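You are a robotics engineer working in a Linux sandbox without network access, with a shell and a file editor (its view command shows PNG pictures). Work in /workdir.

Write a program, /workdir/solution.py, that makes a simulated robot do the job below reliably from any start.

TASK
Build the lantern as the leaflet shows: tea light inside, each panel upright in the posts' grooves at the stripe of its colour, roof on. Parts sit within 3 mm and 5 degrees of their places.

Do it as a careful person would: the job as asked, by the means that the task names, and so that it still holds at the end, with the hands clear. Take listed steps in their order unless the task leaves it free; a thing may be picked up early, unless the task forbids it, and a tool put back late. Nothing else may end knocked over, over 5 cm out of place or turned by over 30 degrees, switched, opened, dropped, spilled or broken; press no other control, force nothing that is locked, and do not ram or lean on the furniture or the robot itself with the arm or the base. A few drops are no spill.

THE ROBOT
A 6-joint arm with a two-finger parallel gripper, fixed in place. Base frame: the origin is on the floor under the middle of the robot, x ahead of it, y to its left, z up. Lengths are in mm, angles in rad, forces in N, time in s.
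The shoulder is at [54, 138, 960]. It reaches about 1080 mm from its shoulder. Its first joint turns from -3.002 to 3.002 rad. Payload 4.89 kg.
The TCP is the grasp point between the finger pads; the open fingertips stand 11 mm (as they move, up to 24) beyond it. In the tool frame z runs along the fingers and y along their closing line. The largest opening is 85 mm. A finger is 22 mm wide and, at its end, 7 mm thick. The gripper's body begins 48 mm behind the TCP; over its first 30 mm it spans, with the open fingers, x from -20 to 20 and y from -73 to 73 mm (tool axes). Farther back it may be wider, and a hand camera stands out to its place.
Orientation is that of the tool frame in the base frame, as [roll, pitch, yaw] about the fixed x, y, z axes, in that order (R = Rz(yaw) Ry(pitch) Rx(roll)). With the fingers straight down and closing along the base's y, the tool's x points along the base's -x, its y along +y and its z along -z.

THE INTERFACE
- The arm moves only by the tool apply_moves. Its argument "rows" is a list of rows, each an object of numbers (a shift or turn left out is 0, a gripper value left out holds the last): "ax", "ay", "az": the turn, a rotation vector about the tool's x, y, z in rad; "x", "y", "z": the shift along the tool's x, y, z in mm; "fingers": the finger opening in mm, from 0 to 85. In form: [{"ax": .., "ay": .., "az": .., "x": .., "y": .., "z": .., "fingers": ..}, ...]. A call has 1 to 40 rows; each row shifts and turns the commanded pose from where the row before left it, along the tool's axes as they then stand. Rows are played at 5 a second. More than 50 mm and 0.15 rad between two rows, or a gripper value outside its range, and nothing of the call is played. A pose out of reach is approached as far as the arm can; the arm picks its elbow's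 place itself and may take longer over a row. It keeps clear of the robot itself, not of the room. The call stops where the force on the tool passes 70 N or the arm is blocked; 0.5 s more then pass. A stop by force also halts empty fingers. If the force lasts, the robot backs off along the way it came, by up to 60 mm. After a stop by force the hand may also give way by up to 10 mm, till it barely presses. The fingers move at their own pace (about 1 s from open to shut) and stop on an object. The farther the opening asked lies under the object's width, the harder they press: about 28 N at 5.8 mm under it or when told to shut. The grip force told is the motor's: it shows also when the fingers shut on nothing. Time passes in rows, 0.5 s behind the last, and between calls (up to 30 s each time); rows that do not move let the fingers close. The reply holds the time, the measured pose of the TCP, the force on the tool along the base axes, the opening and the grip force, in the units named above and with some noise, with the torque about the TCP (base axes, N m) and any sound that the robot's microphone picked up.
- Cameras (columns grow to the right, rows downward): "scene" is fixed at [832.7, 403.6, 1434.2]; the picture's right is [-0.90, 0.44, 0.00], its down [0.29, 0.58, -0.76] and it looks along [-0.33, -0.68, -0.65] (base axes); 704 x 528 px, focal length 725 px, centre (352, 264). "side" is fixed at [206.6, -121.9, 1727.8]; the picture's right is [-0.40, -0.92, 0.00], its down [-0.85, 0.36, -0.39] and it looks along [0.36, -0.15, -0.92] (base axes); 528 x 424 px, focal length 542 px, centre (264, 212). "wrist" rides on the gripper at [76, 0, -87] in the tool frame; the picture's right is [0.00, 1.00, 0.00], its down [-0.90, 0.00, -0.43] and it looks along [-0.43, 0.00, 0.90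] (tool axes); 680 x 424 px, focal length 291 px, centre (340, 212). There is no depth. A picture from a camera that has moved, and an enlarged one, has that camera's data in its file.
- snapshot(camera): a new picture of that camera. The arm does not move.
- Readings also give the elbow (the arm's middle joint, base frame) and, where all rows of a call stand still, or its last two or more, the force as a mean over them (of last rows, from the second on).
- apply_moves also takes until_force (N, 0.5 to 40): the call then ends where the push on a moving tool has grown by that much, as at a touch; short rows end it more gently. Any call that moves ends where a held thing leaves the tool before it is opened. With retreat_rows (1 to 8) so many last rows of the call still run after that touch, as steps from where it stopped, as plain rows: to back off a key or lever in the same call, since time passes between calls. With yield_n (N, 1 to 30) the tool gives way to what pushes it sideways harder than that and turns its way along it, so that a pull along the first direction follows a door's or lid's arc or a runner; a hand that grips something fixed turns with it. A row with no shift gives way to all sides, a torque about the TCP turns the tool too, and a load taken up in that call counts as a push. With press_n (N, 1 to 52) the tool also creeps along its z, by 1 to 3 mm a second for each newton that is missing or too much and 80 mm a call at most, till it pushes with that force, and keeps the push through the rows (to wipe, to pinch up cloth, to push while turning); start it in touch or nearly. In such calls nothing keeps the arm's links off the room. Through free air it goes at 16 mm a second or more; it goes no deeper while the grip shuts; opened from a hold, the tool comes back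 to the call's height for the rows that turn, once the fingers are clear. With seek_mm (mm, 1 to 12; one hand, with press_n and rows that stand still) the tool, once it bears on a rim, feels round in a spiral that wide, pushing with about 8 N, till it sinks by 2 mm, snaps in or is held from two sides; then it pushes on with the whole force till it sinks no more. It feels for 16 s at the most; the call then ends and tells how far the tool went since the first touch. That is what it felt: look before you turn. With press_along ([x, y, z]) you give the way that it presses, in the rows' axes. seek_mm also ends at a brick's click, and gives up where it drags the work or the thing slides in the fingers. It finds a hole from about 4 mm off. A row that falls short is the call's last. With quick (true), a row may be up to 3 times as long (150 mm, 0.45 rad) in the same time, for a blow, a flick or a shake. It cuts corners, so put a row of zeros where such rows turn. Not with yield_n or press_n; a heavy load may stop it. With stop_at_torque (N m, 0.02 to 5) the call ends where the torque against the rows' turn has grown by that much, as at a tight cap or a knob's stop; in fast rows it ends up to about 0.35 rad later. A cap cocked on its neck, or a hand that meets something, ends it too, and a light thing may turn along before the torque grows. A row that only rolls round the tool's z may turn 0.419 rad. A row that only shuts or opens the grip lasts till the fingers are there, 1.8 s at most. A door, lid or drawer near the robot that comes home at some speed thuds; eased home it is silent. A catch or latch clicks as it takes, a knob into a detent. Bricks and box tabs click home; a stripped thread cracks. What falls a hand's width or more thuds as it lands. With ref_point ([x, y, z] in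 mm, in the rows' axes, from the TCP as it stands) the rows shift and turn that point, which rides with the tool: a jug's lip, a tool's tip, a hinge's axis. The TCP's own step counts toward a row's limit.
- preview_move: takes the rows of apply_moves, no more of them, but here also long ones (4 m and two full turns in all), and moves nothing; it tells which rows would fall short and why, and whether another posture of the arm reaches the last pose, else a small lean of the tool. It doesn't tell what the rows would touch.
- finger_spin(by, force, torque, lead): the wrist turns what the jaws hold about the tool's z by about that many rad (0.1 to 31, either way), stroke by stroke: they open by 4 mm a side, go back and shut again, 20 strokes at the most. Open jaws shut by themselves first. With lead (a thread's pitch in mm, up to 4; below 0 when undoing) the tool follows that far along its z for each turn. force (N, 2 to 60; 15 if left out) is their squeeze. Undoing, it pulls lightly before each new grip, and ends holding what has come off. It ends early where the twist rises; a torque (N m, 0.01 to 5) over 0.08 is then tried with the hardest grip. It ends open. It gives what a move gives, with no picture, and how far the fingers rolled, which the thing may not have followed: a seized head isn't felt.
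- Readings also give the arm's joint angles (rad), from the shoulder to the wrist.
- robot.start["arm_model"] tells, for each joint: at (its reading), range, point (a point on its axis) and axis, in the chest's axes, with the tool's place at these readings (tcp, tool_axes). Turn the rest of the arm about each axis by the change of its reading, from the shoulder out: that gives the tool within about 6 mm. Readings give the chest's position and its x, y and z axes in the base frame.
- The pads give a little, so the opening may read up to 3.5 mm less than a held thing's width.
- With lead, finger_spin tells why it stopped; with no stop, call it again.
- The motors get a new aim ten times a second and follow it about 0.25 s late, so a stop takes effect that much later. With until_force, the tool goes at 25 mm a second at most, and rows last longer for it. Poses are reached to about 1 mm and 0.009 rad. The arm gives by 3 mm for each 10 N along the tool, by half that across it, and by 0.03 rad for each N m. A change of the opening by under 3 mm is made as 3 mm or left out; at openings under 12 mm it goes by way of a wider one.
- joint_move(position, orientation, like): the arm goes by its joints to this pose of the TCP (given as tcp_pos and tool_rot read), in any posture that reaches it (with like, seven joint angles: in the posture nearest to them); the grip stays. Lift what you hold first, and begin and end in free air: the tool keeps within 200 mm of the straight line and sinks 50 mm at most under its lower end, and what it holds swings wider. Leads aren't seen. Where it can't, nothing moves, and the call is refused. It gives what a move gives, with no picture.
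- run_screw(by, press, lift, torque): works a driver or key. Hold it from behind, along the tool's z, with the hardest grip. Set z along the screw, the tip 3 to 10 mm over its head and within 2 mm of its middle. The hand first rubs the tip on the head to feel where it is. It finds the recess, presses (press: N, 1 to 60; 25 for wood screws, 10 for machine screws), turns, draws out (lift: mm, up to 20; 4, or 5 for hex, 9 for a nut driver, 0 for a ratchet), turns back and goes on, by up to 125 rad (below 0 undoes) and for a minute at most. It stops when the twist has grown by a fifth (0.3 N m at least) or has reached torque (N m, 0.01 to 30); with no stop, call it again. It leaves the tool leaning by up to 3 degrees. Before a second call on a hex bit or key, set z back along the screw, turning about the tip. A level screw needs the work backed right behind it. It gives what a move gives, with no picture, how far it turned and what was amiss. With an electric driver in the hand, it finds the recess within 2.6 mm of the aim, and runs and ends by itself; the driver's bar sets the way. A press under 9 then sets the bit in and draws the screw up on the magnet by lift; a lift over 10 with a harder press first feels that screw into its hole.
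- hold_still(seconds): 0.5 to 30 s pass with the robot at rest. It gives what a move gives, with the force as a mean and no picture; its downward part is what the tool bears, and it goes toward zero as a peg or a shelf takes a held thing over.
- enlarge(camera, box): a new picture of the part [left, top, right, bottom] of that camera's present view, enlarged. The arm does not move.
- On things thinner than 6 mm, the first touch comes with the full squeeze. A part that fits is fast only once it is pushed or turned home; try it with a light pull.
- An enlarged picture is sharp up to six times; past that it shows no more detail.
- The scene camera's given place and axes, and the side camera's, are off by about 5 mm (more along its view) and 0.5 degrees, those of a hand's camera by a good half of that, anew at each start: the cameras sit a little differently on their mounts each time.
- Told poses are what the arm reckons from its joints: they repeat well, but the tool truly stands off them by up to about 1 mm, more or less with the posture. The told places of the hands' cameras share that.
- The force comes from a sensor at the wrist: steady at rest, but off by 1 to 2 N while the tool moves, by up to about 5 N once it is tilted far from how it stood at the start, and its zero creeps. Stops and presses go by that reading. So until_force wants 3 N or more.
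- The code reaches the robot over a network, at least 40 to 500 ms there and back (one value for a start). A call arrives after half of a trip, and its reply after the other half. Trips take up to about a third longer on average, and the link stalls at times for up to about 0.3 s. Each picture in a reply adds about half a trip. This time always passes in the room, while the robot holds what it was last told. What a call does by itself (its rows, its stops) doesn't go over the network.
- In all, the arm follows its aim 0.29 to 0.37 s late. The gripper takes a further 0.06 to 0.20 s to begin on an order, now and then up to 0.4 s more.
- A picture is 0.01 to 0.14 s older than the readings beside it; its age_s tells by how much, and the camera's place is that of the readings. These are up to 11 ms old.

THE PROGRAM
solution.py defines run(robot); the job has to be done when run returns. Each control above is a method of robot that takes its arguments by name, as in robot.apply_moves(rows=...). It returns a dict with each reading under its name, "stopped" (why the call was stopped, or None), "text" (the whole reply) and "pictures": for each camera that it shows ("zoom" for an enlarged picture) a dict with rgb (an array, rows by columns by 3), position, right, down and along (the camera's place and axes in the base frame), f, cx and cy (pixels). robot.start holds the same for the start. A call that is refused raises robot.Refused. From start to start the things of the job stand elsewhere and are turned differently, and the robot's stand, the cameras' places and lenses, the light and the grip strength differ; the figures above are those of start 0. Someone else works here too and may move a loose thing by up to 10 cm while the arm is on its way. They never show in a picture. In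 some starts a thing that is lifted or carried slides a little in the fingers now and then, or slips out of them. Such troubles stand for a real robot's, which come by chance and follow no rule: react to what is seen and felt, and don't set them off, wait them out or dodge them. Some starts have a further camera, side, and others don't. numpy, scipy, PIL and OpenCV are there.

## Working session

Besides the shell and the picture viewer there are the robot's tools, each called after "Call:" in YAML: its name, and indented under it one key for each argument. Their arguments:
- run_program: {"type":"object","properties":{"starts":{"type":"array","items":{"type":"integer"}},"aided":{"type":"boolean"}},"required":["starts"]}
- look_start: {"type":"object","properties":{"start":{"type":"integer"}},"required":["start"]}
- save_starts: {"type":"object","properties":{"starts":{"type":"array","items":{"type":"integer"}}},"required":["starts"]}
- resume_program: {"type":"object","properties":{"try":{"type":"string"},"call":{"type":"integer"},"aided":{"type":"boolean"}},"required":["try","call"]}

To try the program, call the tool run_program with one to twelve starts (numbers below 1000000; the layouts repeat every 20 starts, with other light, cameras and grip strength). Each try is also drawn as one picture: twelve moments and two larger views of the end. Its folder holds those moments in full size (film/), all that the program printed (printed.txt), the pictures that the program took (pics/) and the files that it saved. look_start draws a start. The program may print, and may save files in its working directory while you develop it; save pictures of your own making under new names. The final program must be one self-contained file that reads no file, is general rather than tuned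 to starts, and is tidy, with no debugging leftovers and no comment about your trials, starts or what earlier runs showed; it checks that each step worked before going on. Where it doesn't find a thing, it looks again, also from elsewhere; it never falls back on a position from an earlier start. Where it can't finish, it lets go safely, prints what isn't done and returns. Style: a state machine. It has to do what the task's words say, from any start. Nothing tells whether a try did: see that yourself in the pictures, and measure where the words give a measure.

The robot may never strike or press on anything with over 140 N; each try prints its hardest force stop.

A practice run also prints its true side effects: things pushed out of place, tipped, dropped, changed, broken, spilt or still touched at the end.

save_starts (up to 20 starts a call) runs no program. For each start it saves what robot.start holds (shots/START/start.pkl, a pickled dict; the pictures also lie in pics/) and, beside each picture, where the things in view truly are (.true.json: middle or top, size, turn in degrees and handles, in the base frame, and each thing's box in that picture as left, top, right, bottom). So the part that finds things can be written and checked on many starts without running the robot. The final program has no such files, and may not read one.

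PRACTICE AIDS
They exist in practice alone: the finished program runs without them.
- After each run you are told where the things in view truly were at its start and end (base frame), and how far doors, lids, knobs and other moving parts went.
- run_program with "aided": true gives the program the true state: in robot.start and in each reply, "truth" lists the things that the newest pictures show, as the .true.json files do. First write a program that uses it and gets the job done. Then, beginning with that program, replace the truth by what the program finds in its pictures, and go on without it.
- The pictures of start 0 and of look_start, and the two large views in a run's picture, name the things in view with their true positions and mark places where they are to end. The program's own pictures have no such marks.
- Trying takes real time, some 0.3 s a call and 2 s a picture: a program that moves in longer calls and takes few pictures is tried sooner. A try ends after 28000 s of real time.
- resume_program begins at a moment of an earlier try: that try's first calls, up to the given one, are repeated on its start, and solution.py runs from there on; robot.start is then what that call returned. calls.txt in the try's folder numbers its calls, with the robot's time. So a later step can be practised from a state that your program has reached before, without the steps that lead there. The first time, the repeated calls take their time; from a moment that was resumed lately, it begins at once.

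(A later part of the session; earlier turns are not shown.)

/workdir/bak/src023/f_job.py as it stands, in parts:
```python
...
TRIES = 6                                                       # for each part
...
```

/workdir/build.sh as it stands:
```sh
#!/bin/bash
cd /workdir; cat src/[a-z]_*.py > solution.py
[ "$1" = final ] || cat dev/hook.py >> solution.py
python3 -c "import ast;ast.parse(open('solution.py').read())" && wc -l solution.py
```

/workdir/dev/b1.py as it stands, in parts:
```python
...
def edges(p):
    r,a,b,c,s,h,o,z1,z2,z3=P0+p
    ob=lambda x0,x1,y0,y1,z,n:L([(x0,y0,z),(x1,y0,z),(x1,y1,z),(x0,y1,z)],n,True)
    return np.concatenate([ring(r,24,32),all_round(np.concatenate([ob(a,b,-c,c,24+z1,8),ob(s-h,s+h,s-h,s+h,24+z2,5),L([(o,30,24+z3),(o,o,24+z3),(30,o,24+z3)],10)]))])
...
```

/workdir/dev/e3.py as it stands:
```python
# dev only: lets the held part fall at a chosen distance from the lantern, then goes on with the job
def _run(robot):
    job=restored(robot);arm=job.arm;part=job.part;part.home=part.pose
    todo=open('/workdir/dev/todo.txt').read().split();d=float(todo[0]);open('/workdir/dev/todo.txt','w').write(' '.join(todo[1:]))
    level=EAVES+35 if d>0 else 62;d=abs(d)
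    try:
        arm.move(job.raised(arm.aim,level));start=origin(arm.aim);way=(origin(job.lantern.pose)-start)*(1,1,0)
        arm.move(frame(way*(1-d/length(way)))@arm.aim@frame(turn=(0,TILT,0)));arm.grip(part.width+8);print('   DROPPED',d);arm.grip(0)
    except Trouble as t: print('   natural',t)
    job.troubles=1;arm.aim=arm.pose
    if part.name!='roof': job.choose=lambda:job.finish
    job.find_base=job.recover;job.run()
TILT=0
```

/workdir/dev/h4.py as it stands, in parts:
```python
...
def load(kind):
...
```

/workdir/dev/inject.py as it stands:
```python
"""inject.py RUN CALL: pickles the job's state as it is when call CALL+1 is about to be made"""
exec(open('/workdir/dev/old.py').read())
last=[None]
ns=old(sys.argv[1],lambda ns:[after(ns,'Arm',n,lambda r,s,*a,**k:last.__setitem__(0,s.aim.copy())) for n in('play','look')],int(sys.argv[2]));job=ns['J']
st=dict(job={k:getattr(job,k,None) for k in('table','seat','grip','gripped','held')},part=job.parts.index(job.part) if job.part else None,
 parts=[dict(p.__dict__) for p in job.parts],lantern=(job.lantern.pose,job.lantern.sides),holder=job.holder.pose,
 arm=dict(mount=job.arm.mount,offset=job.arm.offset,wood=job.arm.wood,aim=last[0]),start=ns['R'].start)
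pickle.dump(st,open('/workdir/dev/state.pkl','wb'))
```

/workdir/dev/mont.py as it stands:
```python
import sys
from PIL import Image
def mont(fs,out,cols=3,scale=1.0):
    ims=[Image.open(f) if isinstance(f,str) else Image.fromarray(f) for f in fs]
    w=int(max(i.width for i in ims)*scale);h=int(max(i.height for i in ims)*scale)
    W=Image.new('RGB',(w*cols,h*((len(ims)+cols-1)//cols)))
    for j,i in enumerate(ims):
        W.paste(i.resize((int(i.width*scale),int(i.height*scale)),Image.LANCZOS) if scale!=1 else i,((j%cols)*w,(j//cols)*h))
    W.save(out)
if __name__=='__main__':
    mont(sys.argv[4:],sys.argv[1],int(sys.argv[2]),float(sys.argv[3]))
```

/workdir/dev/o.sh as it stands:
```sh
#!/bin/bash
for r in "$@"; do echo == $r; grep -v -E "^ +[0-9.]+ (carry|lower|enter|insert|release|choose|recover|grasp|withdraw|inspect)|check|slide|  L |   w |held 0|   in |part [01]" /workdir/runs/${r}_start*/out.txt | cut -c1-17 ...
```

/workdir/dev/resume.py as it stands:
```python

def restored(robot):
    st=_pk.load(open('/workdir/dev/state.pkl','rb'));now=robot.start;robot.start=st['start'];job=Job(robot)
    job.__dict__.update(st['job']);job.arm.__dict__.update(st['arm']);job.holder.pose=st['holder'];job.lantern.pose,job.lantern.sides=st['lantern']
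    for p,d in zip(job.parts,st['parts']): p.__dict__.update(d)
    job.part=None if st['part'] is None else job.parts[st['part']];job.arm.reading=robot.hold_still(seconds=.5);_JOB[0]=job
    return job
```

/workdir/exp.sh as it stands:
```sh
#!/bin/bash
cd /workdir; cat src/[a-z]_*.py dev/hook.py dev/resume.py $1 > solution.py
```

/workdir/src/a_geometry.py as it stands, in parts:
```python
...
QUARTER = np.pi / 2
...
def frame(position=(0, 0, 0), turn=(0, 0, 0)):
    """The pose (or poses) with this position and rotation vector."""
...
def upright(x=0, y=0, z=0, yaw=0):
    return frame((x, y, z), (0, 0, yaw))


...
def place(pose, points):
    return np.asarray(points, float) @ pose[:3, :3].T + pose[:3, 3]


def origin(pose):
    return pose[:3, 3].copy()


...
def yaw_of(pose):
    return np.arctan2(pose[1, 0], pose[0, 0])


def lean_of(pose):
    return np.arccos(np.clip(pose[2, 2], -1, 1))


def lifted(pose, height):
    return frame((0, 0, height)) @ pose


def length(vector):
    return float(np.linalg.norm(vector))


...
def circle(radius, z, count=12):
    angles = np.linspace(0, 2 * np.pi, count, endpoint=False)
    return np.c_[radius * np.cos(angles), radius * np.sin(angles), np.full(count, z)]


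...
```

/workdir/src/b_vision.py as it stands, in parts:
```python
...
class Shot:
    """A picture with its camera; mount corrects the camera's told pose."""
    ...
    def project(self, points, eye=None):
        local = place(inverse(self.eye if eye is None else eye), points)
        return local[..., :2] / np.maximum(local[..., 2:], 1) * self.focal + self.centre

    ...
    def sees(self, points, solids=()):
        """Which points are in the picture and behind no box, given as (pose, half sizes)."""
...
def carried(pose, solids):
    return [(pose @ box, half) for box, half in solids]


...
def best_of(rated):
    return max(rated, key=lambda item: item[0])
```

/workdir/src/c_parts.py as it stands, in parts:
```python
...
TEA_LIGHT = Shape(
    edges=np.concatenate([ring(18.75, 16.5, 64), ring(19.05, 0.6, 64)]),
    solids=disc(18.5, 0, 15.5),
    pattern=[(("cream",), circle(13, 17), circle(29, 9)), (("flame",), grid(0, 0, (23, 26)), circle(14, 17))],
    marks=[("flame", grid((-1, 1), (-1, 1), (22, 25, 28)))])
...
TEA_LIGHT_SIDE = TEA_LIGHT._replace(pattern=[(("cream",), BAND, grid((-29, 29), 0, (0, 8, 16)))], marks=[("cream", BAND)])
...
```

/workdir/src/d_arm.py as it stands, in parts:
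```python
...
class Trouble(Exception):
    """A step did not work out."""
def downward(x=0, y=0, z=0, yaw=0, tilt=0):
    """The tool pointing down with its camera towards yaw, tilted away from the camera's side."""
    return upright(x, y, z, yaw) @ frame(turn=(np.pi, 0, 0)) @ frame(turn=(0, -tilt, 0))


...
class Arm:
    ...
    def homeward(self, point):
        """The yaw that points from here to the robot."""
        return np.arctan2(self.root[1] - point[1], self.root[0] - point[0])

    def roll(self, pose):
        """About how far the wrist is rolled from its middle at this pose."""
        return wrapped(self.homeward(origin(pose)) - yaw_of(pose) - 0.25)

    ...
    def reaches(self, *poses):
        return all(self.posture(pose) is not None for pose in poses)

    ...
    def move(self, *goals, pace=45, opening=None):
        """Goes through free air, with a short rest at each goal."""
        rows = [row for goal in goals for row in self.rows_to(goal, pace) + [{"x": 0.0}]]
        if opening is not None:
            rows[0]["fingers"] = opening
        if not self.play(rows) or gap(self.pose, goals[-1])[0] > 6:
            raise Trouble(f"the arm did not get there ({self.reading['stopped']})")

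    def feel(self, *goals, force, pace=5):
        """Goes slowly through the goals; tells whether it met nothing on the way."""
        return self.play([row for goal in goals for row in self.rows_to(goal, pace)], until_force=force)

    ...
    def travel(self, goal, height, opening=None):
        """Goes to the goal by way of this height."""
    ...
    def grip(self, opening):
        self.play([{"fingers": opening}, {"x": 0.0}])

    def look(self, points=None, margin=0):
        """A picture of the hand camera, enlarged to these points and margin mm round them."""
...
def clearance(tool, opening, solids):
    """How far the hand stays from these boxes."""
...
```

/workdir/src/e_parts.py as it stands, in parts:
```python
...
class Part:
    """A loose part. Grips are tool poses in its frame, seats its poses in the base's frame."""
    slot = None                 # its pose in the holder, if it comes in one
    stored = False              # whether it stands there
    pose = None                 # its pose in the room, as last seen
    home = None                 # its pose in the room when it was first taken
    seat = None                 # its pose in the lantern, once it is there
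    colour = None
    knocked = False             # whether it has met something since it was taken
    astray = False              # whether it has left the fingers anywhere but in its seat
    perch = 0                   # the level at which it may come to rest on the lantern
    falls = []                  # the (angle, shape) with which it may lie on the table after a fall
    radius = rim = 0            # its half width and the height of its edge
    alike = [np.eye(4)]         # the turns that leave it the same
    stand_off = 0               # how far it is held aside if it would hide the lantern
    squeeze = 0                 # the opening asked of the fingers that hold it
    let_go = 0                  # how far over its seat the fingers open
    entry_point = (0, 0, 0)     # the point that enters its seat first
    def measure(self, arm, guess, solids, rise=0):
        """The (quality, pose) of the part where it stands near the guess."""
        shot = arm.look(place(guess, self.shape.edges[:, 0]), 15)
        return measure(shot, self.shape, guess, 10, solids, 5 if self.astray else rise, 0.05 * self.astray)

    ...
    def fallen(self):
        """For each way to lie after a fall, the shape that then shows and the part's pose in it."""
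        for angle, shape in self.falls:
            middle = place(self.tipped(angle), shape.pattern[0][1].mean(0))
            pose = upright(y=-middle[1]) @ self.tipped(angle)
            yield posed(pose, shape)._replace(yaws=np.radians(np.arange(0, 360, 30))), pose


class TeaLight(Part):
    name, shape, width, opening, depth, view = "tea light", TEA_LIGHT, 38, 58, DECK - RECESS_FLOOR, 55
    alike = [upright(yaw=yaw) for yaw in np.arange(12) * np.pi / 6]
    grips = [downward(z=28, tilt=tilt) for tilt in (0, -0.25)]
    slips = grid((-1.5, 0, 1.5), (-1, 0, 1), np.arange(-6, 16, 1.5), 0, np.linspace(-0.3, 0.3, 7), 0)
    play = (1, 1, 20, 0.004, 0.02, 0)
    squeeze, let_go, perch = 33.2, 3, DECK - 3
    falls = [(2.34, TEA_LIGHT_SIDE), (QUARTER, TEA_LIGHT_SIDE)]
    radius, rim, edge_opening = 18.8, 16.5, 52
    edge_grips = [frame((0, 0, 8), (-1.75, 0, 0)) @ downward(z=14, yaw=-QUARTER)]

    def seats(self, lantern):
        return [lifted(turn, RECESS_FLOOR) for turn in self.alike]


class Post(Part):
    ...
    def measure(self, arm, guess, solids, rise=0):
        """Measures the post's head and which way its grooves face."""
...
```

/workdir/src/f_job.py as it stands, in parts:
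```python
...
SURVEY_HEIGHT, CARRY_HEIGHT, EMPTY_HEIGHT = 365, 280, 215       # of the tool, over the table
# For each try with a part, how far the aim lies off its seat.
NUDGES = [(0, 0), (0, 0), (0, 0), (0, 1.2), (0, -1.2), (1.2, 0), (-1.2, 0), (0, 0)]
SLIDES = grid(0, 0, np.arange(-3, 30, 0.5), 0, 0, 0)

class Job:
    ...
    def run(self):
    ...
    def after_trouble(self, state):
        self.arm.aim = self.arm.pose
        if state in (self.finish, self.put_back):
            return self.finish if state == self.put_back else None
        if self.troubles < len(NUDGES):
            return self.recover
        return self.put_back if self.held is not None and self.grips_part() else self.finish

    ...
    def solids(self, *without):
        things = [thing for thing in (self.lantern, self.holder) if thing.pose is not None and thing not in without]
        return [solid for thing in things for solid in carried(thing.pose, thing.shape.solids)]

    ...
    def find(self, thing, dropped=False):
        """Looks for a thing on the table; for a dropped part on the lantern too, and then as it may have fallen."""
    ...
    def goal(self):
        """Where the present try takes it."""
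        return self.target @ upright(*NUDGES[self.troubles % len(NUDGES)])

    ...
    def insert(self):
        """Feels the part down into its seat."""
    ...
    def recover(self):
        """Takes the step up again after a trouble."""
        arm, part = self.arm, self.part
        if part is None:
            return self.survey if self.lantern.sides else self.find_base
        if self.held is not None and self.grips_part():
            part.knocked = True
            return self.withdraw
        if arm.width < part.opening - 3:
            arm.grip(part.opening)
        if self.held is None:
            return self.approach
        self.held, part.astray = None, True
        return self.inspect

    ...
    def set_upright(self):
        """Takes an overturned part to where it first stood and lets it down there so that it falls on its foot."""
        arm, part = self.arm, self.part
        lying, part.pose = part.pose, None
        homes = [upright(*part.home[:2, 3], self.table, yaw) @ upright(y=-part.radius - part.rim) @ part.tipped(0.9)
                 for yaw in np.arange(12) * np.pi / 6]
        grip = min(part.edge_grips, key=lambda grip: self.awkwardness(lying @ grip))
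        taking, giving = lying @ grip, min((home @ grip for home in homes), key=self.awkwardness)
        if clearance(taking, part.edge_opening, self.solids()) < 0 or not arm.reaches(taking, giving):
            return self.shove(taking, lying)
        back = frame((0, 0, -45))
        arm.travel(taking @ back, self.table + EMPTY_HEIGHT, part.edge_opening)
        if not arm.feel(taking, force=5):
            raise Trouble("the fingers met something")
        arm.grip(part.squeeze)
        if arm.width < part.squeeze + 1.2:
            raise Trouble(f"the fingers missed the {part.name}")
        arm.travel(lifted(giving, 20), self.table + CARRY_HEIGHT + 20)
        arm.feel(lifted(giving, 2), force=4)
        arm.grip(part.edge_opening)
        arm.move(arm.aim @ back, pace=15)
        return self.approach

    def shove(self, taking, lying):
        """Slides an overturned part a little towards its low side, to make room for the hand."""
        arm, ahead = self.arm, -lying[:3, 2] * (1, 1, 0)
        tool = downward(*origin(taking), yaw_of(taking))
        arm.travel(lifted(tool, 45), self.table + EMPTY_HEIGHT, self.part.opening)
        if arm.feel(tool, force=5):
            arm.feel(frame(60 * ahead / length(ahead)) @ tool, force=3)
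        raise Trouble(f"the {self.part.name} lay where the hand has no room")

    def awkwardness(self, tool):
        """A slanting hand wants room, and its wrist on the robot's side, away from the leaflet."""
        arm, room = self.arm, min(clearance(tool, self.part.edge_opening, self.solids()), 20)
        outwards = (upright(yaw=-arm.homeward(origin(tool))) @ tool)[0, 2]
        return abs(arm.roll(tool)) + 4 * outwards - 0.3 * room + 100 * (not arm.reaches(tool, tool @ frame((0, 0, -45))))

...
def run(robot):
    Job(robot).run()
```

```bash
cd /workdir && python3 - <<'EOF'
def sub(f,a,b):
    s=open(f).read();assert s.count(a)==1,(f,a,s.count(a));open(f,'w').write(s.replace(a,b))
sub('src/f_job.py','''# For each try with a part, how far the aim lies off its seat.
NUDGES = [(0, 0), (0, 0), (0, 0), (0, 1.2), (0, -1.2), (1.2, 0), (-1.2, 0), (0, 0)]
''','''TRIES = 12                                                      # for each part
NUDGES = [(0, 0), (0, 0), (0, 0), (0, 1.2), (0, -1.2), (1.2, 0), (-1.2, 0)]     # off the seat, miss by miss
''')
sub('src/f_job.py',"if self.troubles < len(NUDGES):","if self.troubles < TRIES:")
sub('src/f_job.py',"NUDGES[self.troubles % len(NUDGES)]","NUDGES[self.part.misses % len(NUDGES)]")
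sub('src/f_job.py',"            part.knocked = True\n","            part.knocked, part.misses = True, part.misses + 1\n")
sub('src/e_parts.py',"    astray = False  ","    misses = 0                  # how often it was drawn back from its seat\n    astray = False  ")
EOF
echo "95 80 65" > dev/todo.txt; ./exp.sh dev/e3.py
```

```text
(no output)
```

Call:
resume_program:
  try: "runs/024_start18"
  call: 231

```text
start 18: the program ran to its end; ended at 482 s after 85 calls; force stops 0; side effects: none; picture: runs/051_start18/film.png
truly, at the start (base frame, mm): lantern base middle [508.0, -272.0, 747.0], turned -73.0 degrees; grooved post middle [726.0, -13.0, 806.0], turned -151.0 degrees; grooved post middle [774.0, -100.0, 806.0], turned -151.0 degrees; grooved post middle [750.0, -56.0, 806.0], turned 29.0 degrees; grooved post middle [799.0, -144.0, 806.0], turned -61.0 degrees; heart panel middle [673.0, -103.0, 798.0], turned -151.0 degrees; tree panel middle [712.0, -173.0, 798.0], turned -151.0 degrees; star panel middle [653.0, -68.0, 798.0], turned -151.0 degrees; house panel middle [692.0, -138.0, 798.0], turned -151.0 degrees; battery tea light middle [296.0, -271.0, 753.0], turned -133.0 degrees; lantern roof middle [406.0, -460.0, 761.0], turned -109.0 degrees; parts holder middle [709.0, -108.0, 748.0], turned -151.0 degrees; pincushion top middle [707.0, 120.0, 754.0], turned 45.0 degrees; brass thumb nut middle [866.0, -53.0, 758.0], turned -135.0 degrees; upper tier middle [817.0, 53.0, 747.0], turned -135.0 degrees; lantern leaflet middle [764.0, -426.0, 868.0], turned -140.0 degrees
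truly, at the end (base frame, mm): lantern base middle [508.0, -272.0, 747.0], turned -73.0 degrees; grooved post middle [564.0, -303.0, 806.0], turned 107.0 degrees; grooved post middle [538.0, -217.0, 806.0], turned -163.0 degrees; grooved post middle [478.0, -328.0, 806.0], turned 16.0 degrees; grooved post middle [452.0, -242.0, 806.0], turned -73.0 degrees; heart panel middle [465.0, -285.0, 814.0], turned 106.0 degrees; tree panel middle [521.0, -316.0, 814.0], turned -163.0 degrees; star panel middle [551.0, -260.0, 814.0], turned 106.0 degrees; house panel middle [496.0, -229.0, 814.0], turned -164.0 degrees; battery tea light middle [508.0, -273.0, 771.0], turned -117.0 degrees; lantern roof middle [508.0, -273.0, 887.0], turned -163.0 degrees; lantern leaflet middle [764.0, -426.0, 868.0], turned -140.0 degrees; parts holder middle [709.0, -108.0, 748.0], turned -151.0 degrees
The lantern is built.
```

Call:
resume_program:
  try: "runs/024_start18"
  call: 231

```text
start 18: the program ran to its end; ended at 507 s after 103 calls; force stops 0; side effects: none; picture: runs/052_start18/film.png
truly, at the start (base frame, mm): lantern base middle [508.0, -272.0, 747.0], turned -73.0 degrees; grooved post middle [726.0, -13.0, 806.0], turned -151.0 degrees; grooved post middle [774.0, -100.0, 806.0], turned -151.0 degrees; grooved post middle [750.0, -56.0, 806.0], turned 29.0 degrees; grooved post middle [799.0, -144.0, 806.0], turned -61.0 degrees; heart panel middle [673.0, -103.0, 798.0], turned -151.0 degrees; tree panel middle [712.0, -173.0, 798.0], turned -151.0 degrees; star panel middle [653.0, -68.0, 798.0], turned -151.0 degrees; house panel middle [692.0, -138.0, 798.0], turned -151.0 degrees; battery tea light middle [296.0, -271.0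, 753.0], turned -133.0 degrees; lantern roof middle [406.0, -460.0, 761.0], turned -109.0 degrees; parts holder middle [709.0, -108.0, 748.0], turned -151.0 degrees; pincushion top middle [707.0, 120.0, 754.0], turned 45.0 degrees; brass thumb nut middle [866.0, -53.0, 758.0], turned -135.0 degrees; upper tier middle [817.0, 53.0, 747.0], turned -135.0 degrees; lantern leaflet middle [764.0, -426.0, 868.0], turned -140.0 degrees
truly, at the end (base frame, mm): lantern base middle [508.0, -272.0, 747.0], turned -73.0 degrees; grooved post middle [564.0, -303.0, 806.0], turned 107.0 degrees; grooved post middle [538.0, -217.0, 806.0], turned -163.0 degrees; grooved post middle [478.0, -328.0, 806.0], turned 16.0 degrees; grooved post middle [452.0, -242.0, 806.0], turned -73.0 degrees; heart panel middle [465.0, -285.0, 814.0], turned 107.0 degrees; tree panel middle [521.0, -315.0, 814.0], turned -164.0 degrees; star panel middle [551.0, -260.0, 814.0], turned 107.0 degrees; house panel middle [496.0, -229.0, 814.0], turned -164.0 degrees; battery tea light middle [508.0, -273.0, 771.0], turned -117.0 degrees; lantern roof middle [508.0, -272.0, 887.0], turned -164.0 degrees; lantern leaflet middle [764.0, -426.0, 868.0], turned -140.0 degrees; parts holder middle [709.0, -108.0, 748.0], turned -151.0 degrees
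The lantern is built.
```

Call:
resume_program:
  try: "runs/024_start18"
  call: 231

```text
start 18: the program ran to its end; ended at 479 s after 84 calls; force stops 0; side effects: none; picture: runs/053_start18/film.png
truly, at the start (base frame, mm): lantern base middle [508.0, -272.0, 747.0], turned -73.0 degrees; grooved post middle [726.0, -13.0, 806.0], turned -151.0 degrees; grooved post middle [774.0, -100.0, 806.0], turned -151.0 degrees; grooved post middle [750.0, -56.0, 806.0], turned 29.0 degrees; grooved post middle [799.0, -144.0, 806.0], turned -61.0 degrees; heart panel middle [673.0, -103.0, 798.0], turned -151.0 degrees; tree panel middle [712.0, -173.0, 798.0], turned -151.0 degrees; star panel middle [653.0, -68.0, 798.0], turned -151.0 degrees; house panel middle [692.0, -138.0, 798.0], turned -151.0 degrees; battery tea light middle [296.0, -271.0, 753.0], turned -133.0 degrees; lantern roof middle [406.0, -460.0, 761.0], turned -109.0 degrees; parts holder middle [709.0, -108.0, 748.0], turned -151.0 degrees; pincushion top middle [707.0, 120.0, 754.0], turned 45.0 degrees; brass thumb nut middle [866.0, -53.0, 758.0], turned -135.0 degrees; upper tier middle [817.0, 53.0, 747.0], turned -135.0 degrees; lantern leaflet middle [764.0, -426.0, 868.0], turned -140.0 degrees
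truly, at the end (base frame, mm): lantern base middle [508.0, -272.0, 747.0], turned -73.0 degrees; grooved post middle [564.0, -303.0, 806.0], turned 107.0 degrees; grooved post middle [538.0, -217.0, 806.0], turned -163.0 degrees; grooved post middle [478.0, -328.0, 806.0], turned 16.0 degrees; grooved post middle [452.0, -242.0, 806.0], turned -73.0 degrees; heart panel middle [465.0, -284.0, 814.0], turned 107.0 degrees; tree panel middle [521.0, -315.0, 814.0], turned -164.0 degrees; star panel middle [551.0, -260.0, 814.0], turned 107.0 degrees; house panel middle [495.0, -229.0, 814.0], turned -164.0 degrees; battery tea light middle [508.0, -273.0, 771.0], turned -117.0 degrees; lantern roof middle [508.0, -273.0, 887.0], turned 107.0 degrees; lantern leaflet middle [764.0, -426.0, 868.0], turned -140.0 degrees; parts holder middle [709.0, -108.0, 748.0], turned -151.0 degrees
The lantern is built.
```

```bash
cd /workdir && dev/o.sh 051 052 053
```

```text
== 051
   [3] STOP stopped in row 4: the held thing left the tool [0.4, 0.5, 0.3] 0.0
   natural the arm did not get there (stopped in row 4: the held thing left the tool; the commanded pose is now the measured one)
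inspect: the roof does not sit in its place
 372.6 approach roof
   FOUND roof 0.84 [ 436. -492.  784.] -129 lean 2.47
 410.8 set_upright roof
 436.8 approach roof
   FOUND roof 0.97 [ 412. -468.  736.] 32 lean 0.00
   [81] STOP stopped in row 4: touch [0.0, 1.0, 0.6] 24.0
 479.8 finish 
The lantern is built.
== 052
   [3] STOP stopped in row 4: the held thing left the tool [0.0, 0.5, 0.4] 0.0
   natural the arm did not get there (stopped in row 4: the held thing left the tool; the commanded pose is now the measured one)
inspect: the roof does not sit in its place
 372.5 approach roof
   FOUND roof 0.88 [ 435. -499.  785.] 173 lean 2.47
 409.9 set_upright roof
   [54] STOP stopped in row 4: touch [-1.6, 1.8, -0.5] 12.0
 432.4 approach roof
   FOUND roof 0.9 [ 403. -462.  736.] 62 lean 0.00
   [70] STOP stopped in row 8: the held thing left the tool [0.0, 1.0, 0.3] 0.0
withdraw: the roof sticks
inspect: the roof does not sit in its place
 464.3 approach roof
   FOUND roof 0.92 [ 399. -461.  736.] 62 lean 0.00
   [99] STOP stopped in row 4: touch [0.1, 0.9, 1.3] 23.6
 504.9 finish 
The lantern is built.
== 053
   [3] STOP stopped in row 5: the held thing left the tool [0.1, 0.5, 0.5] 0.0
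   natural the arm did not get there (stopped in row 5: the held thing left the tool; the commanded pose is now the measured one)
inspect: the roof does not sit in its place
 372.6 approach roof
   FOUND roof 0.99 [ 400. -442.  783.] 56 lean 2.46
 411.1 set_upright roof
 432.5 approach roof
   FOUND roof 0.91 [ 411. -467.  736.] 58 lean 0.00
   [80] STOP stopped in row 4: touch [-0.2, 1.1, 1.6] 23.6
 476.7 finish 
The lantern is built.
```

```bash
cd /workdir && python3 dev/inject.py 032_start60 225 2>&1 | tail -3; cat > dev/e7.py <<'EOF'
# dev only: drags the overturned roof near the lantern, then goes on with the job
def _run(robot):
    job=restored(robot);arm=job.arm;part=job.part;arm.aim=arm.pose
    part.home=part.pose;part.astray=True;job.held=None
    todo=open('/workdir/dev/todo.txt').read().split();d=float(todo[0]);open('/workdir/dev/todo.txt','w').write(' '.join(todo[1:]))
    S,rest=next(part.fallen());lying=upright(592.9,-406.2,job.table+1.4,np.radians(143))
    arm.travel(downward(593,-407,job.table+260,arm.homeward((593,-407)))@frame((50,0,0)),job.table+260,46)
    q,p=measure(arm.look(place(lying,S.edges[:,0]),30),S,lying,12,rise=4,lean=.05);lying=p@rest
    taking=lying@min(part.edge_grips[:2],key=lambda g:abs(arm.roll(lying@g)))
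    arm.travel(taking@frame((0,0,-45)),job.table+215,26);arm.feel(taking,force=5);arm.grip(0)
    # swing so that the raised edge faces the lantern from the side that is free
    c=origin(job.lantern.pose);ahead=-lying[:3,2]*(1,1,0);ahead/=length(ahead)
    want=upright(*c[:2],0,yaw_of(job.lantern.pose)+np.pi)[:3,0]
    turn=np.arctan2(want[1],want[0])-np.arctan2(ahead[1],ahead[0]);print(want,ahead,turn)
    goal=upright(yaw=turn)@taking;goal[:2,3]=(c+want*165)[:2]
    arm.move(lifted(taking,10),lifted(goal,10),pace=15);arm.feel(goal,force=4);arm.grip(26);arm.move(arm.aim@frame((0,0,-45)),pace=15)
    # push it on from its low side
    t=downward(*(c+want*300)[:2],job.table+32,np.arctan2(want[1],want[0])+np.pi)
    arm.travel(t,job.table+215,30);arm.feel(frame(-want*(35+165-d))@t,force=4);arm.move(frame(want*30)@arm.aim,pace=15);arm.move(lifted(arm.aim,150))
    robot.snapshot(camera='scene')
    part.pose=None;job.troubles=1;job.find_base=job.approach;job.run()
EOF
echo "105" > dev/todo.txt; ./exp.sh dev/e7.py
```

```text
(no output)
```

Call:
resume_program:
  try: "runs/034_start60"
  call: 239

```text
start 60: the program ran to its end; ended at 1158 s after 461 calls; force stops 1, the hardest at 70 N; side effects: none; picture: runs/054_start60/film.png
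truly, at the start (base frame, mm): lantern base middle [486.0, -215.0, 747.0], turned 130.0 degrees; grooved post middle [638.0, -16.0, 806.0], turned -106.0 degrees; grooved post middle [734.0, -44.0, 806.0], turned -106.0 degrees; grooved post middle [686.0, -30.0, 806.0], turned 74.0 degrees; grooved post middle [782.0, -57.0, 806.0], turned -16.0 degrees; heart panel middle [664.0, -117.0, 798.0], turned -106.0 degrees; tree panel middle [741.0, -139.0, 798.0], turned -106.0 degrees; star panel middle [626.0, -106.0, 798.0], turned -106.0 degrees; house panel middle [703.0, -128.0, 798.0], turned -106.0 degrees; battery tea light middle [574.0, -347.0, 753.0], turned 91.0 degrees; lantern roof middle [456.0, -518.0, 761.0], turned 99.0 degrees; pincushion top middle [742.0, 85.0, 754.0], turned 45.0 degrees; china thimble middle [799.0, 141.0, 747.0], turned -135.0 degrees
truly, at the end (base frame, mm): lantern base middle [442.0, -205.0, 747.0], turned 101.0 degrees; grooved post middle [495.0, -240.0, 806.0], turned 101.0 degrees; grooved post middle [478.0, -152.0, 806.0], turned -169.0 degrees; grooved post middle [407.0, -258.0, 806.0], turned 12.0 degrees; grooved post middle [389.0, -169.0, 806.0], turned -79.0 degrees; heart panel middle [486.0, -196.0, 814.0], turned -79.0 degrees; tree panel middle [434.0, -160.0, 814.0], turned 11.0 degrees; star panel middle [398.0, -213.0, 814.0], turned -79.0 degrees; house panel middle [452.0, -249.0, 814.0], turned 11.0 degrees; battery tea light middle [442.0, -205.0, 771.0], turned 73.0 degrees; lantern roof middle [388.0, -311.0, 761.0], turned -47.0 degrees; pink long strip middle [256.0, -571.0, 744.0], turned -134.0 degrees; teal short strip middle [310.0, -602.0, 744.0], turned -136.0 degrees; parts holder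 middle [693.0, -95.0, 748.0], turned -106.0 degrees; orange strip middle [154.0, -503.0, 744.0], turned -134.0 degrees; blue short strip middle [188.0, -554.0, 744.0], turned -133.0 degrees
   [461] KEY stops so far 1, the hardest at 70 N
```

```bash
cd /workdir && dev/o.sh 054
```

```text
== 054
[-0.766 -0.642  0.   ] [-0.593 -0.805  0.   ] -0.2386382686870716
   [8] STOP stopped in row 3: touch [1.3, -0.4, -2.2] 11.9
 501.2 approach roof
   FOUND roof 0.85 [ 379. -321.  783.] 132 lean 2.47
 557.4 set_upright roof
   [55] STOP stopped in row 6: touch [-0.4, 1.2, -0.1] 45.5
set_upright: the roof lay where the hand has no room
 563.5 approach roof
   FOUND roof 0.83 [ 378. -322.  783.] 132 lean 2.47
 618.0 set_upright roof
   [97] STOP stopped in row 6: touch [-0.3, 1.0, -0.3] 45.5
set_upright: the roof lay where the hand has no room
 624.1 approach roof
   FOUND roof 0.86 [ 378. -322.  783.] 132 lean 2.47
 677.4 set_upright roof
   [138] STOP stopped in row 6: touch [-0.2, 0.8, 0.1] 45.5
set_upright: the roof lay where the hand has no room
 683.6 approach roof
   FOUND roof 0.85 [ 378. -322.  783.] 133 lean 2.47
 734.6 set_upright roof
   [176] STOP stopped in row 6: touch [-0.9, 0.8, 1.5] 45.5
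set_upright: the roof lay where the hand has no room
 740.9 approach roof
   FOUND roof 0.84 [ 378. -322.  783.] 133 lean 2.47
 794.7 set_upright roof
   [217] STOP stopped in row 6: touch [-0.3, 0.1, 0.9] 45.5
set_upright: the roof lay where the hand has no room
 800.9 approach roof
   FOUND roof 0.85 [ 378. -322.  783.] 133 lean 2.47
 852.5 set_upright roof
   [256] STOP stopped in row 6: touch [0.0, 0.3, 0.0] 45.5
set_upright: the roof lay where the hand has no room
 858.7 approach roof
   FOUND roof 0.85 [ 378. -322.  782.] 133 lean 2.47
 912.4 set_upright roof
   [297] STOP stopped in row 6: touch [0.0, 0.1, 1.5] 45.5
set_upright: the roof lay where the hand has no room
 918.6 approach roof
   FOUND roof 0.8 [ 378. -323.  772.] 133 lean 2.49
 972.7 set_upright roof
   [337] STOP stopped in row 9: the force on the tool passed its limit at 70 N (the readings are from after the stop) [0.2, 1.1, 3.4] 46.1
   [337] KEY stops so far 1, the hardest at 70 N
set_upright: the arm did not get there (stopped in row 9: the force on the tool passed its limit at 70 N (the readings are from after the stop); the commanded pose is now
 976.6 approach roof
   [338] KEY stops so far 1, the hardest at 70 N
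   [344] KEY stops so far 1, the hardest at 70 N
   [350] KEY stops so far 1, the hardest at 70 N
   [356] KEY stops so far 1, the hardest at 70 N
   [362] KEY stops so far 1, the hardest at 70 N
   [367] KEY stops so far 1, the hardest at 70 N
   [372] KEY stops so far 1, the hardest at 70 N
   [375] KEY stops so far 1, the hardest at 70 N
   FOUND roof 0.84 [ 377. -322.  782.] 133 lean 2.47
1030.4 set_upright roof
   [377] KEY stops so far 1, the hardest at 70 N
   [378] STOP stopped in row 6: touch [-0.4, 0.6, 0.4] 45.5
   [378] KEY stops so far 1, the hardest at 70 N
set_upright: the roof lay where the hand has no room
1036.5 recover roof
1036.5 approach roof
   [379] KEY stops so far 1, the hardest at 70 N
   [384] KEY stops so far 1, the hardest at 70 N
   [391] KEY stops so far 1, the hardest at 70 N
   [397] KEY stops so far 1, the hardest at 70 N
   [403] KEY stops so far 1, the hardest at 70 N
   [408] KEY stops so far 1, the hardest at 70 N
   [413] KEY stops so far 1, the hardest at 70 N
   [416] KEY stops so far 1, the hardest at 70 N
   FOUND roof 0.83 [ 377. -322.  782.] 133 lean 2.47
1090.1 set_upright roof
   [418] KEY stops so far 1, the hardest at 70 N
   [419] STOP stopped in row 6: touch [0.1, 0.7, 0.2] 45.5
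   [419] KEY stops so far 1, the hardest at 70 N
set_upright: the roof lay where the hand has no room
1096.1 recover roof
1096.1 approach roof
   [420] KEY stops so far 1, the hardest at 70 N
   [426] KEY stops so far 1, the hardest at 70 N
   [432] KEY stops so far 1, the hardest at 70 N
   [438] KEY stops so far 1, the hardest at 70 N
   [444] KEY stops so far 1, the hardest at 70 N
   [449] KEY stops so far 1, the hardest at 70 N
   [454] KEY stops so far 1, the hardest at 70 N
   [457] KEY stops so far 1, the hardest at 70 N
   FOUND roof 0.82 [ 377. -322.  783.] 133 lean 2.47
1150.0 set_upright roof
   [459] KEY stops so far 1, the hardest at 70 N
   [460] STOP stopped in row 6: touch [0.0, 0.0, 0.3] 45.5
   [460] KEY stops so far 1, the hardest at 70 N
set_upright: the roof lay where the hand has no room
1156.1 finish roof
Not done: roof.
   [461] KEY stops so far 1, the hardest at 70 N
```

View /workdir/runs/054_start60/film.png

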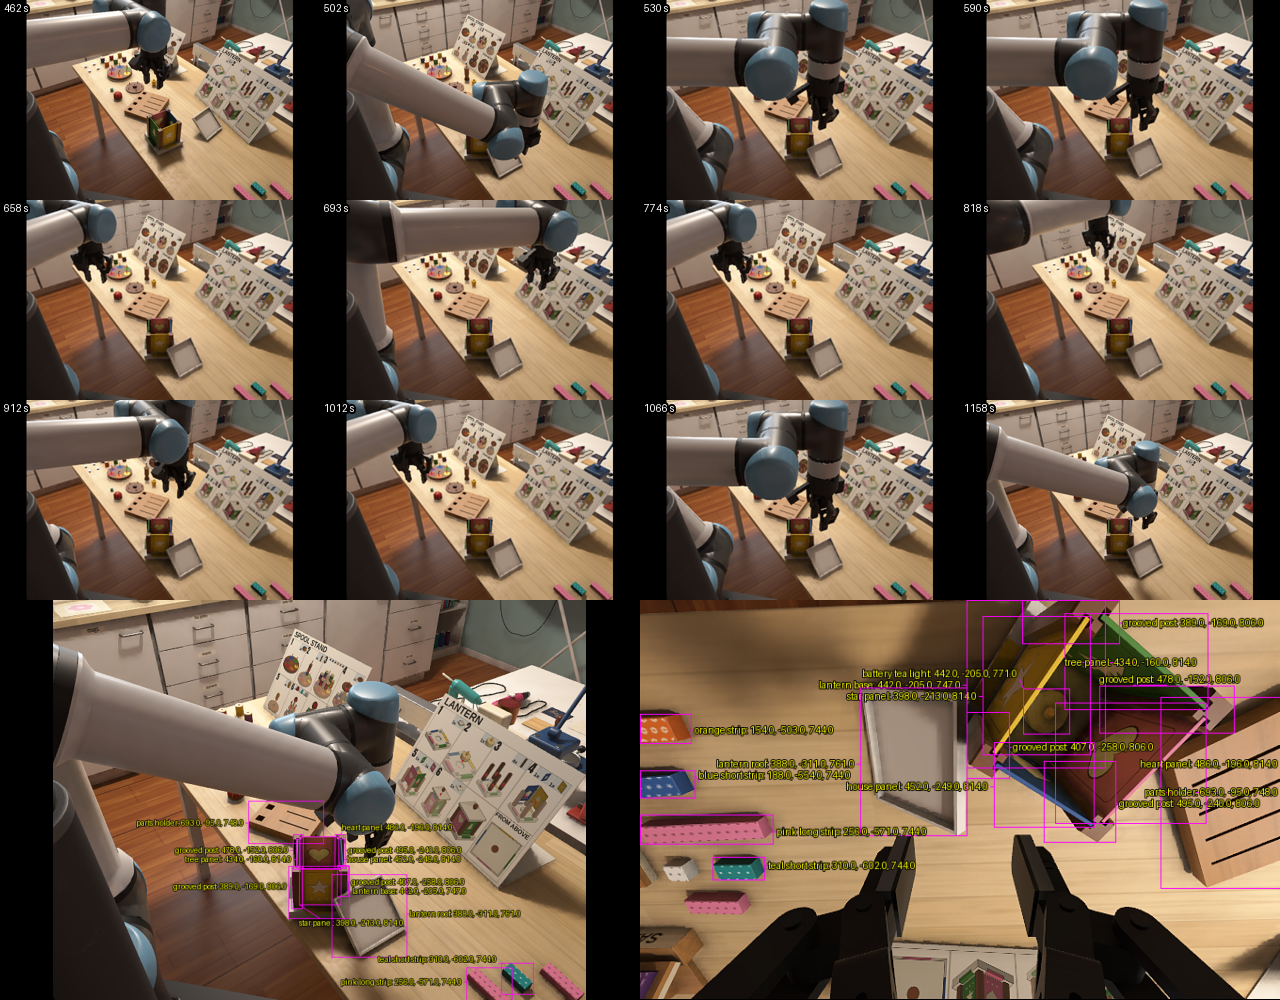

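```bash
cd /workdir && python3 - <<'EOF'
import pickle,numpy as np
s,L=pickle.load(open('runs/054_start60/log.pkl','rb'))
for i in list(range(4,17))+[53,54,55,335,336,337]:
    k,kw,r=L[i];print(i+1,k,len(kw.get('rows',[])),r.get('tcp_pos'),r.get('tool_rot'),r.get('force'),r.get('grip_width'),(r.get('stopped') or '')[:50])
EOF
```

```text
5 apply_moves 9 [619.7, -370.8, 816.9] [-2.592, -0.002, 2.508] [1.2, -0.2, -1.1] 26.1 
6 apply_moves 2 [619.9, -370.4, 816.4] [-2.593, -0.002, 2.508] [1.1, -0.2, -1.0] 11.9 
7 apply_moves 21 [358.9, -322.0, 827.3] [-2.592, -0.007, 2.264] [2.0, -0.4, -2.6] 11.9 
8 apply_moves 3 [359.1, -321.9, 825.4] [-2.592, -0.007, 2.264] [1.3, -0.4, -2.2] 11.9 stopped in row 3: the force on the tool changed by
9 apply_moves 2 [359.2, -321.9, 825.5] [-2.592, -0.007, 2.264] [1.2, -0.8, -1.6] 25.5 
10 apply_moves 4 [377.1, -306.7, 864.5] [-2.592, -0.007, 2.265] [1.4, -0.3, -1.5] 25.5 
11 apply_moves 26 [255.1, -408.2, 768.1] [3.138, -0.001, 0.698] [-0.2, 0.2, -0.7] 29.6 
12 apply_moves 20 [328.3, -347.7, 768.6] [3.138, -0.001, 0.7] [-0.7, 0.2, 0.1] 29.6 
13 apply_moves 3 [305.3, -366.0, 768.2] [3.138, -0.003, 0.698] [0.1, 1.2, -1.0] 29.6 
14 apply_moves 5 [305.0, -366.2, 917.9] [3.138, -0.001, 0.698] [0.0, 0.6, -0.7] 29.6 
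15 snapshot 0 None None None None 
16 apply_moves 20 [422.7, -184.3, 1101.4] [3.14, 0.004, 2.67] [-0.5, 0.8, -0.6] 29.6 
17 snapshot 0 None None None None 
54 apply_moves 8 [415.3, -288.0, 862.5] [-3.141, -0.002, 2.302] [0.1, 0.8, -0.8] 45.5 
55 apply_moves 10 [415.6, -288.3, 846.3] [3.14, -0.002, 2.302] [-0.4, 1.2, -0.1] 45.5 stopped in row 6: the force on the tool changed by
56 apply_moves 10 [422.4, -182.2, 1100.2] [3.14, 0.004, 2.672] [-0.7, 0.4, -0.5] 45.5 
336 enlarge 0 None None None None 
337 apply_moves 9 [396.6, -265.9, 890.1] [3.135, -0.003, 2.312] [0.2, 1.1, 3.4] 46.1 stopped in row 9: the force on the tool passed its
338 apply_moves 8 [422.4, -183.6, 1099.6] [-3.14, -0.004, 2.669] [-0.5, 0.3, -0.6] 45.5 
```

```bash
cd /workdir && python3 - <<'EOF'
def sub(f,a,b):
    s=open(f).read();assert s.count(a)==1,(f,a,s.count(a));open(f,'w').write(s.replace(a,b))
s=open('src/f_job.py').read()
a=s.index('    def shove(self');b=s.index('    def awkwardness(')
open('src/f_job.py','w').write(s[:a]+s[b:])
sub('src/f_job.py','''        if clearance(taking, part.edge_opening, self.solids()) < 0 or not arm.reaches(taking, giving):
            return self.shove(taking, lying)
''','''        room = min(clearance(tool, part.edge_opening, self.solids()) for tool in (taking, giving))
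        if room < 4 or not arm.reaches(taking, giving):
            raise Trouble(f"the hand has no room to set the {part.name} upright")
''')
EOF
python3 dev/inject.py 028_start33 43 2>&1 | tail -3; cat > dev/e8.py <<'EOF'
# dev only: lays the overturned tea light on its side, then goes on
def _run(robot):
    job=restored(robot);arm=job.arm;part=job.part;arm.aim=arm.pose
    part.home=upright(520,-300,735);part.pose=None;part.astray=True;job.held=None
    job.find(job.lantern);job.find(part,True);t=part.tipped
    part.tipped=lambda a:t(QUARTER);job.set_upright();del part.tipped
    robot.snapshot(camera='wrist')
    job.troubles=9;job.find_base=job.approach;job.choose=lambda:job.finish
    job.run()
EOF
./exp.sh dev/e8.py
```

```text
(no output)
```

Call:
resume_program:
  try: "runs/028_start33"
  call: 43

```text
start 33: the program ran to its end; ended at 354 s after 264 calls; force stops 0; side effects: none; picture: runs/055_start33/film.png
truly, at the start (base frame, mm): lantern base middle [668.0, -345.0, 747.0], turned -144.0 degrees; grooved post middle [830.0, -23.0, 806.0], turned -148.0 degrees; grooved post middle [883.0, -107.0, 806.0], turned -148.0 degrees; grooved post middle [857.0, -65.0, 806.0], turned 32.0 degrees; grooved post middle [910.0, -150.0, 806.0], turned -58.0 degrees; heart panel middle [782.0, -115.0, 798.0], turned -148.0 degrees; tree panel middle [825.0, -183.0, 798.0], turned -148.0 degrees; star panel middle [761.0, -82.0, 798.0], turned -148.0 degrees; house panel middle [804.0, -149.0, 798.0], turned -148.0 degrees; battery tea light middle [491.0, -324.0, 753.0], turned 108.0 degrees; lantern roof middle [552.0, -537.0, 761.0], turned 153.0 degrees; orange strip middle [260.0, -468.0, 744.0], turned -134.0 degrees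; blue short strip middle [294.0, -519.0, 744.0], turned -133.0 degrees; pink long strip middle [362.0, -536.0, 744.0], turned -134.0 degrees
truly, at the end (base frame, mm): lantern base middle [632.0, -395.0, 747.0], turned -144.0 degrees; grooved post middle [830.0, -23.0, 806.0], turned -148.0 degrees; grooved post middle [883.0, -107.0, 806.0], turned -148.0 degrees; grooved post middle [857.0, -65.0, 806.0], turned 32.0 degrees; grooved post middle [910.0, -150.0, 806.0], turned -58.0 degrees; heart panel middle [782.0, -115.0, 798.0], turned -148.0 degrees; tree panel middle [825.0, -183.0, 798.0], turned -148.0 degrees; star panel middle [761.0, -82.0, 798.0], turned -148.0 degrees; house panel middle [804.0, -149.0, 798.0], turned -148.0 degrees; battery tea light middle [502.0, -273.0, 753.0], turned -150.0 degrees; lantern roof middle [552.0, -537.0, 761.0], turned 153.0 degrees
Not done: tea light, post, post, post, post, yellow panel, pink panel, blue panel, green panel, roof.
```

```bash
cd /workdir && dev/o.sh 055
```

```text
== 055
   FOUND lantern 0.99 [ 631. -395.  735.] 36 lean 0.00
   FOUND tea light 0.97 [ 496. -325.  761.] 127 lean 2.33
  94.2 set_upright tea light
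 117.2 approach tea light
approach: the tea light is not to be seen
 263.1 approach tea light
   FOUND tea light 0.58 [ 501. -273.  760.] 30 lean 1.53
 305.9 set_upright tea light
set_upright: the hand has no room to set the tea light upright
 305.9 approach tea light
   FOUND tea light 0.57 [ 502. -273.  758.] 30 lean 1.53
 352.4 set_upright tea light
set_upright: the hand has no room to set the tea light upright
 352.4 finish tea light
Not done: tea light, post, post, post, post, yellow panel, pink panel, blue panel, green panel, roof.
```

```bash
cd /workdir && python3 - <<'EOF'
import pickle,numpy as np,cv2,sys
sys.path.insert(0,'dev')
from mont import mont
s,L=pickle.load(open('runs/055_start33/log.pkl','rb'))
ims=[]
idx=[i for i,(k,kw,r) in enumerate(L) if k in('enlarge','snapshot')]
print([(i+1,L[i][0][0]) for i in idx if i>45][:90])
for i in [j for j in idx if 49<=j<=75][:12]+idx[-4:]:
    im=cv2.resize(list(L[i][2]['pictures'].values())[0]['rgb'],(680,424)).copy();cv2.putText(im,str(i+1),(4,24),0,.9,(0,255,0),2);ims.append(im)
mont(ims,'pics/a.png',4,.5)
EOF
```

```text
[(47, 'e'), (49, 'e'), (57, 's'), (59, 's'), (60, 'e'), (61, 'e'), (62, 'e'), (63, 'e'), (64, 'e'), (66, 's'), (67, 'e'), (68, 'e'), (69, 'e'), (70, 'e'), (71, 'e'), (73, 's'), (74, 'e'), (75, 'e'), (76, 'e'), (77, 'e'), (79, 's'), (80, 'e'), (81, 'e'), (82, 'e'), (83, 'e'), (84, 'e'), (86, 's'), (87, 'e'), (88, 'e'), (89, 'e'), (90, 'e'), (91, 'e'), (93, 's'), (94, 'e'), (95, 'e'), (96, 'e'), (97, 'e'), (98, 'e'), (100, 's'), (101, 'e'), (102, 'e'), (103, 'e'), (104, 'e'), (105, 'e'), (106, 'e'), (108, 's'), (109, 'e'), (110, 'e'), (111, 'e'), (113, 'e'), (114, 'e'), (115, 'e'), (116, 'e'), (118, 's'), (119, 'e'), (121, 'e'), (122, 'e'), (123, 'e'), (124, 'e'), (125, 'e'), (126, 'e'), (128, 's'),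 (129, 'e'), (130, 'e'), (131, 'e'), (132, 'e'), (134, 'e'), (135, 'e'), (136, 'e'), (138, 's'), (139, 'e'), (141, 'e'), (142, 'e'), (143, 'e'), (144, 'e'), (146, 'e'), (147, 'e'), (148, 'e'), (150, 's'), (151, 'e'), (153, 'e'), (154, 'e'), (155, 'e'), (156, 'e'), (157, 'e'), (158, 'e'), (161, 's'), (162, 'e'), (163, 'e'), (164, 'e')]
```

View /workdir/pics/a.png

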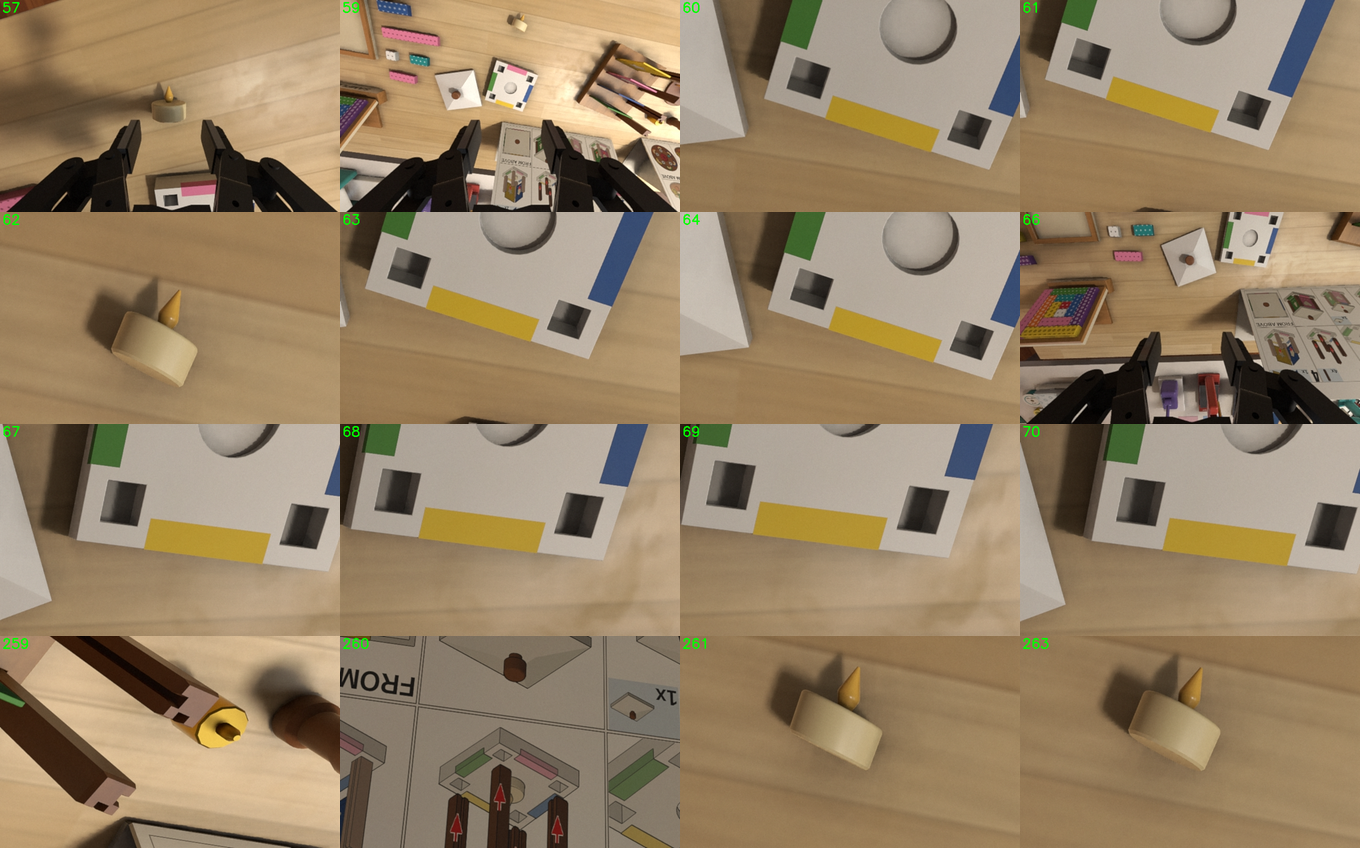

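```bash
cd /workdir && cat dev/lib.py | head -20; python3 - <<'EOF'
def sub(f,a,b):
    s=open(f).read();assert s.count(a)==1,(f,a,s.count(a));open(f,'w').write(s.replace(a,b))
sub('src/e_parts.py',"(QUARTER, TEA_LIGHT_SIDE)]","(QUARTER, TEA_LIGHT_SIDE._replace(marks=TEA_LIGHT.marks))]")
EOF
./build.sh; cat > dev/u5.py <<'EOF'
exec(open('/workdir/dev/lib.py').read())
import pickle
st=pickle.load(open('/workdir/dev/state.pkl','rb'))
s,L=pickle.load(open('/workdir/runs/055_start33/log.pkl','rb'))
S,rest=list(TeaLight().fallen())[1]
ims=[]
for i in (62,261,263):
    shot=Shot(list(L[i-1][2]['pictures'].values())[0],st['arm']['mount'],st['arm']['wood'])
    g=upright(505,-278,735)
    rs=[measure(shot,S,g@upright(yaw=y),12,rise=4,lean=.05) for y in S.yaws]
    print(i,[round(r[0],2) for r in rs]);q,p=best_of(rs);print(origin(p),np.degrees(yaw_of(p)),lean_of(p))
    im=L[i-1][2]['pictures']['zoom']['rgb'].copy();pts=place(p,S.edges[:,0]);seen=shot.sees(pts,carried(p,S.solids))
    for (x,y),v in zip(shot.project(pts),seen):
        if v: cv2.circle(im,(int(x),int(y)),1,(0,0,255),-1)
    ims.append(im)
from mont import mont
mont(ims,'/workdir/pics/a.png',3,.7)
EOF
cd dev && python3 u5.py
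```

```text
import pickle,glob,sys,time
sys.path.insert(0,'/workdir/dev')
exec(''.join(open(f).read() for f in sorted(glob.glob('/workdir/src/[a-z]_*.py'))))
from mont import mont
from layouts import layout
np.set_printoptions(suppress=True,linewidth=200,precision=3)
def tp(t,z=None): return upright(*t['centre'][:2],t['foot_top_z'][0] if z is None else z,np.radians(t['yaw']))
def draw(im,sh,pts,col=(255,0,0),r=1):
    for u in sh.project(pts):
        if np.all(np.abs(u)<5000):
            if r: cv2.circle(im,tuple(np.rint(u).astype(int).tolist()),r,col,-1)
            elif 0<=u[0]<im.shape[1]-1 and 0<=u[1]<im.shape[0]-1: im[int(round(u[1])),int(round(u[0]))]=col
    return im
1458 solution.py
62 [0.0, 0.0, 0.0, 0.0, 0.0, 0.0, 0.0, 0.5, 0.53, 0.0, 0.0, 0.0]
[ 506.268 -280.966  737.753] -149.52669396531138 0.030218146583956898
261 [0.0, 0.0, 0.0, 0.0, 0.0, 0.0, 0.45, 0.0, 0.48, 0.0, 0.0, 0.0]
[ 502.467 -280.312  736.499] -150.43319345268145 0.03801259816149212
263 [0.0, 0.0, 0.0, 0.0, 0.0, 0.0, 0.0, 0.58, 0.57, 0.0, 0.0, 0.0]
[ 506.518 -281.268  737.728] -149.38187268713102 0.03458024996924801
```

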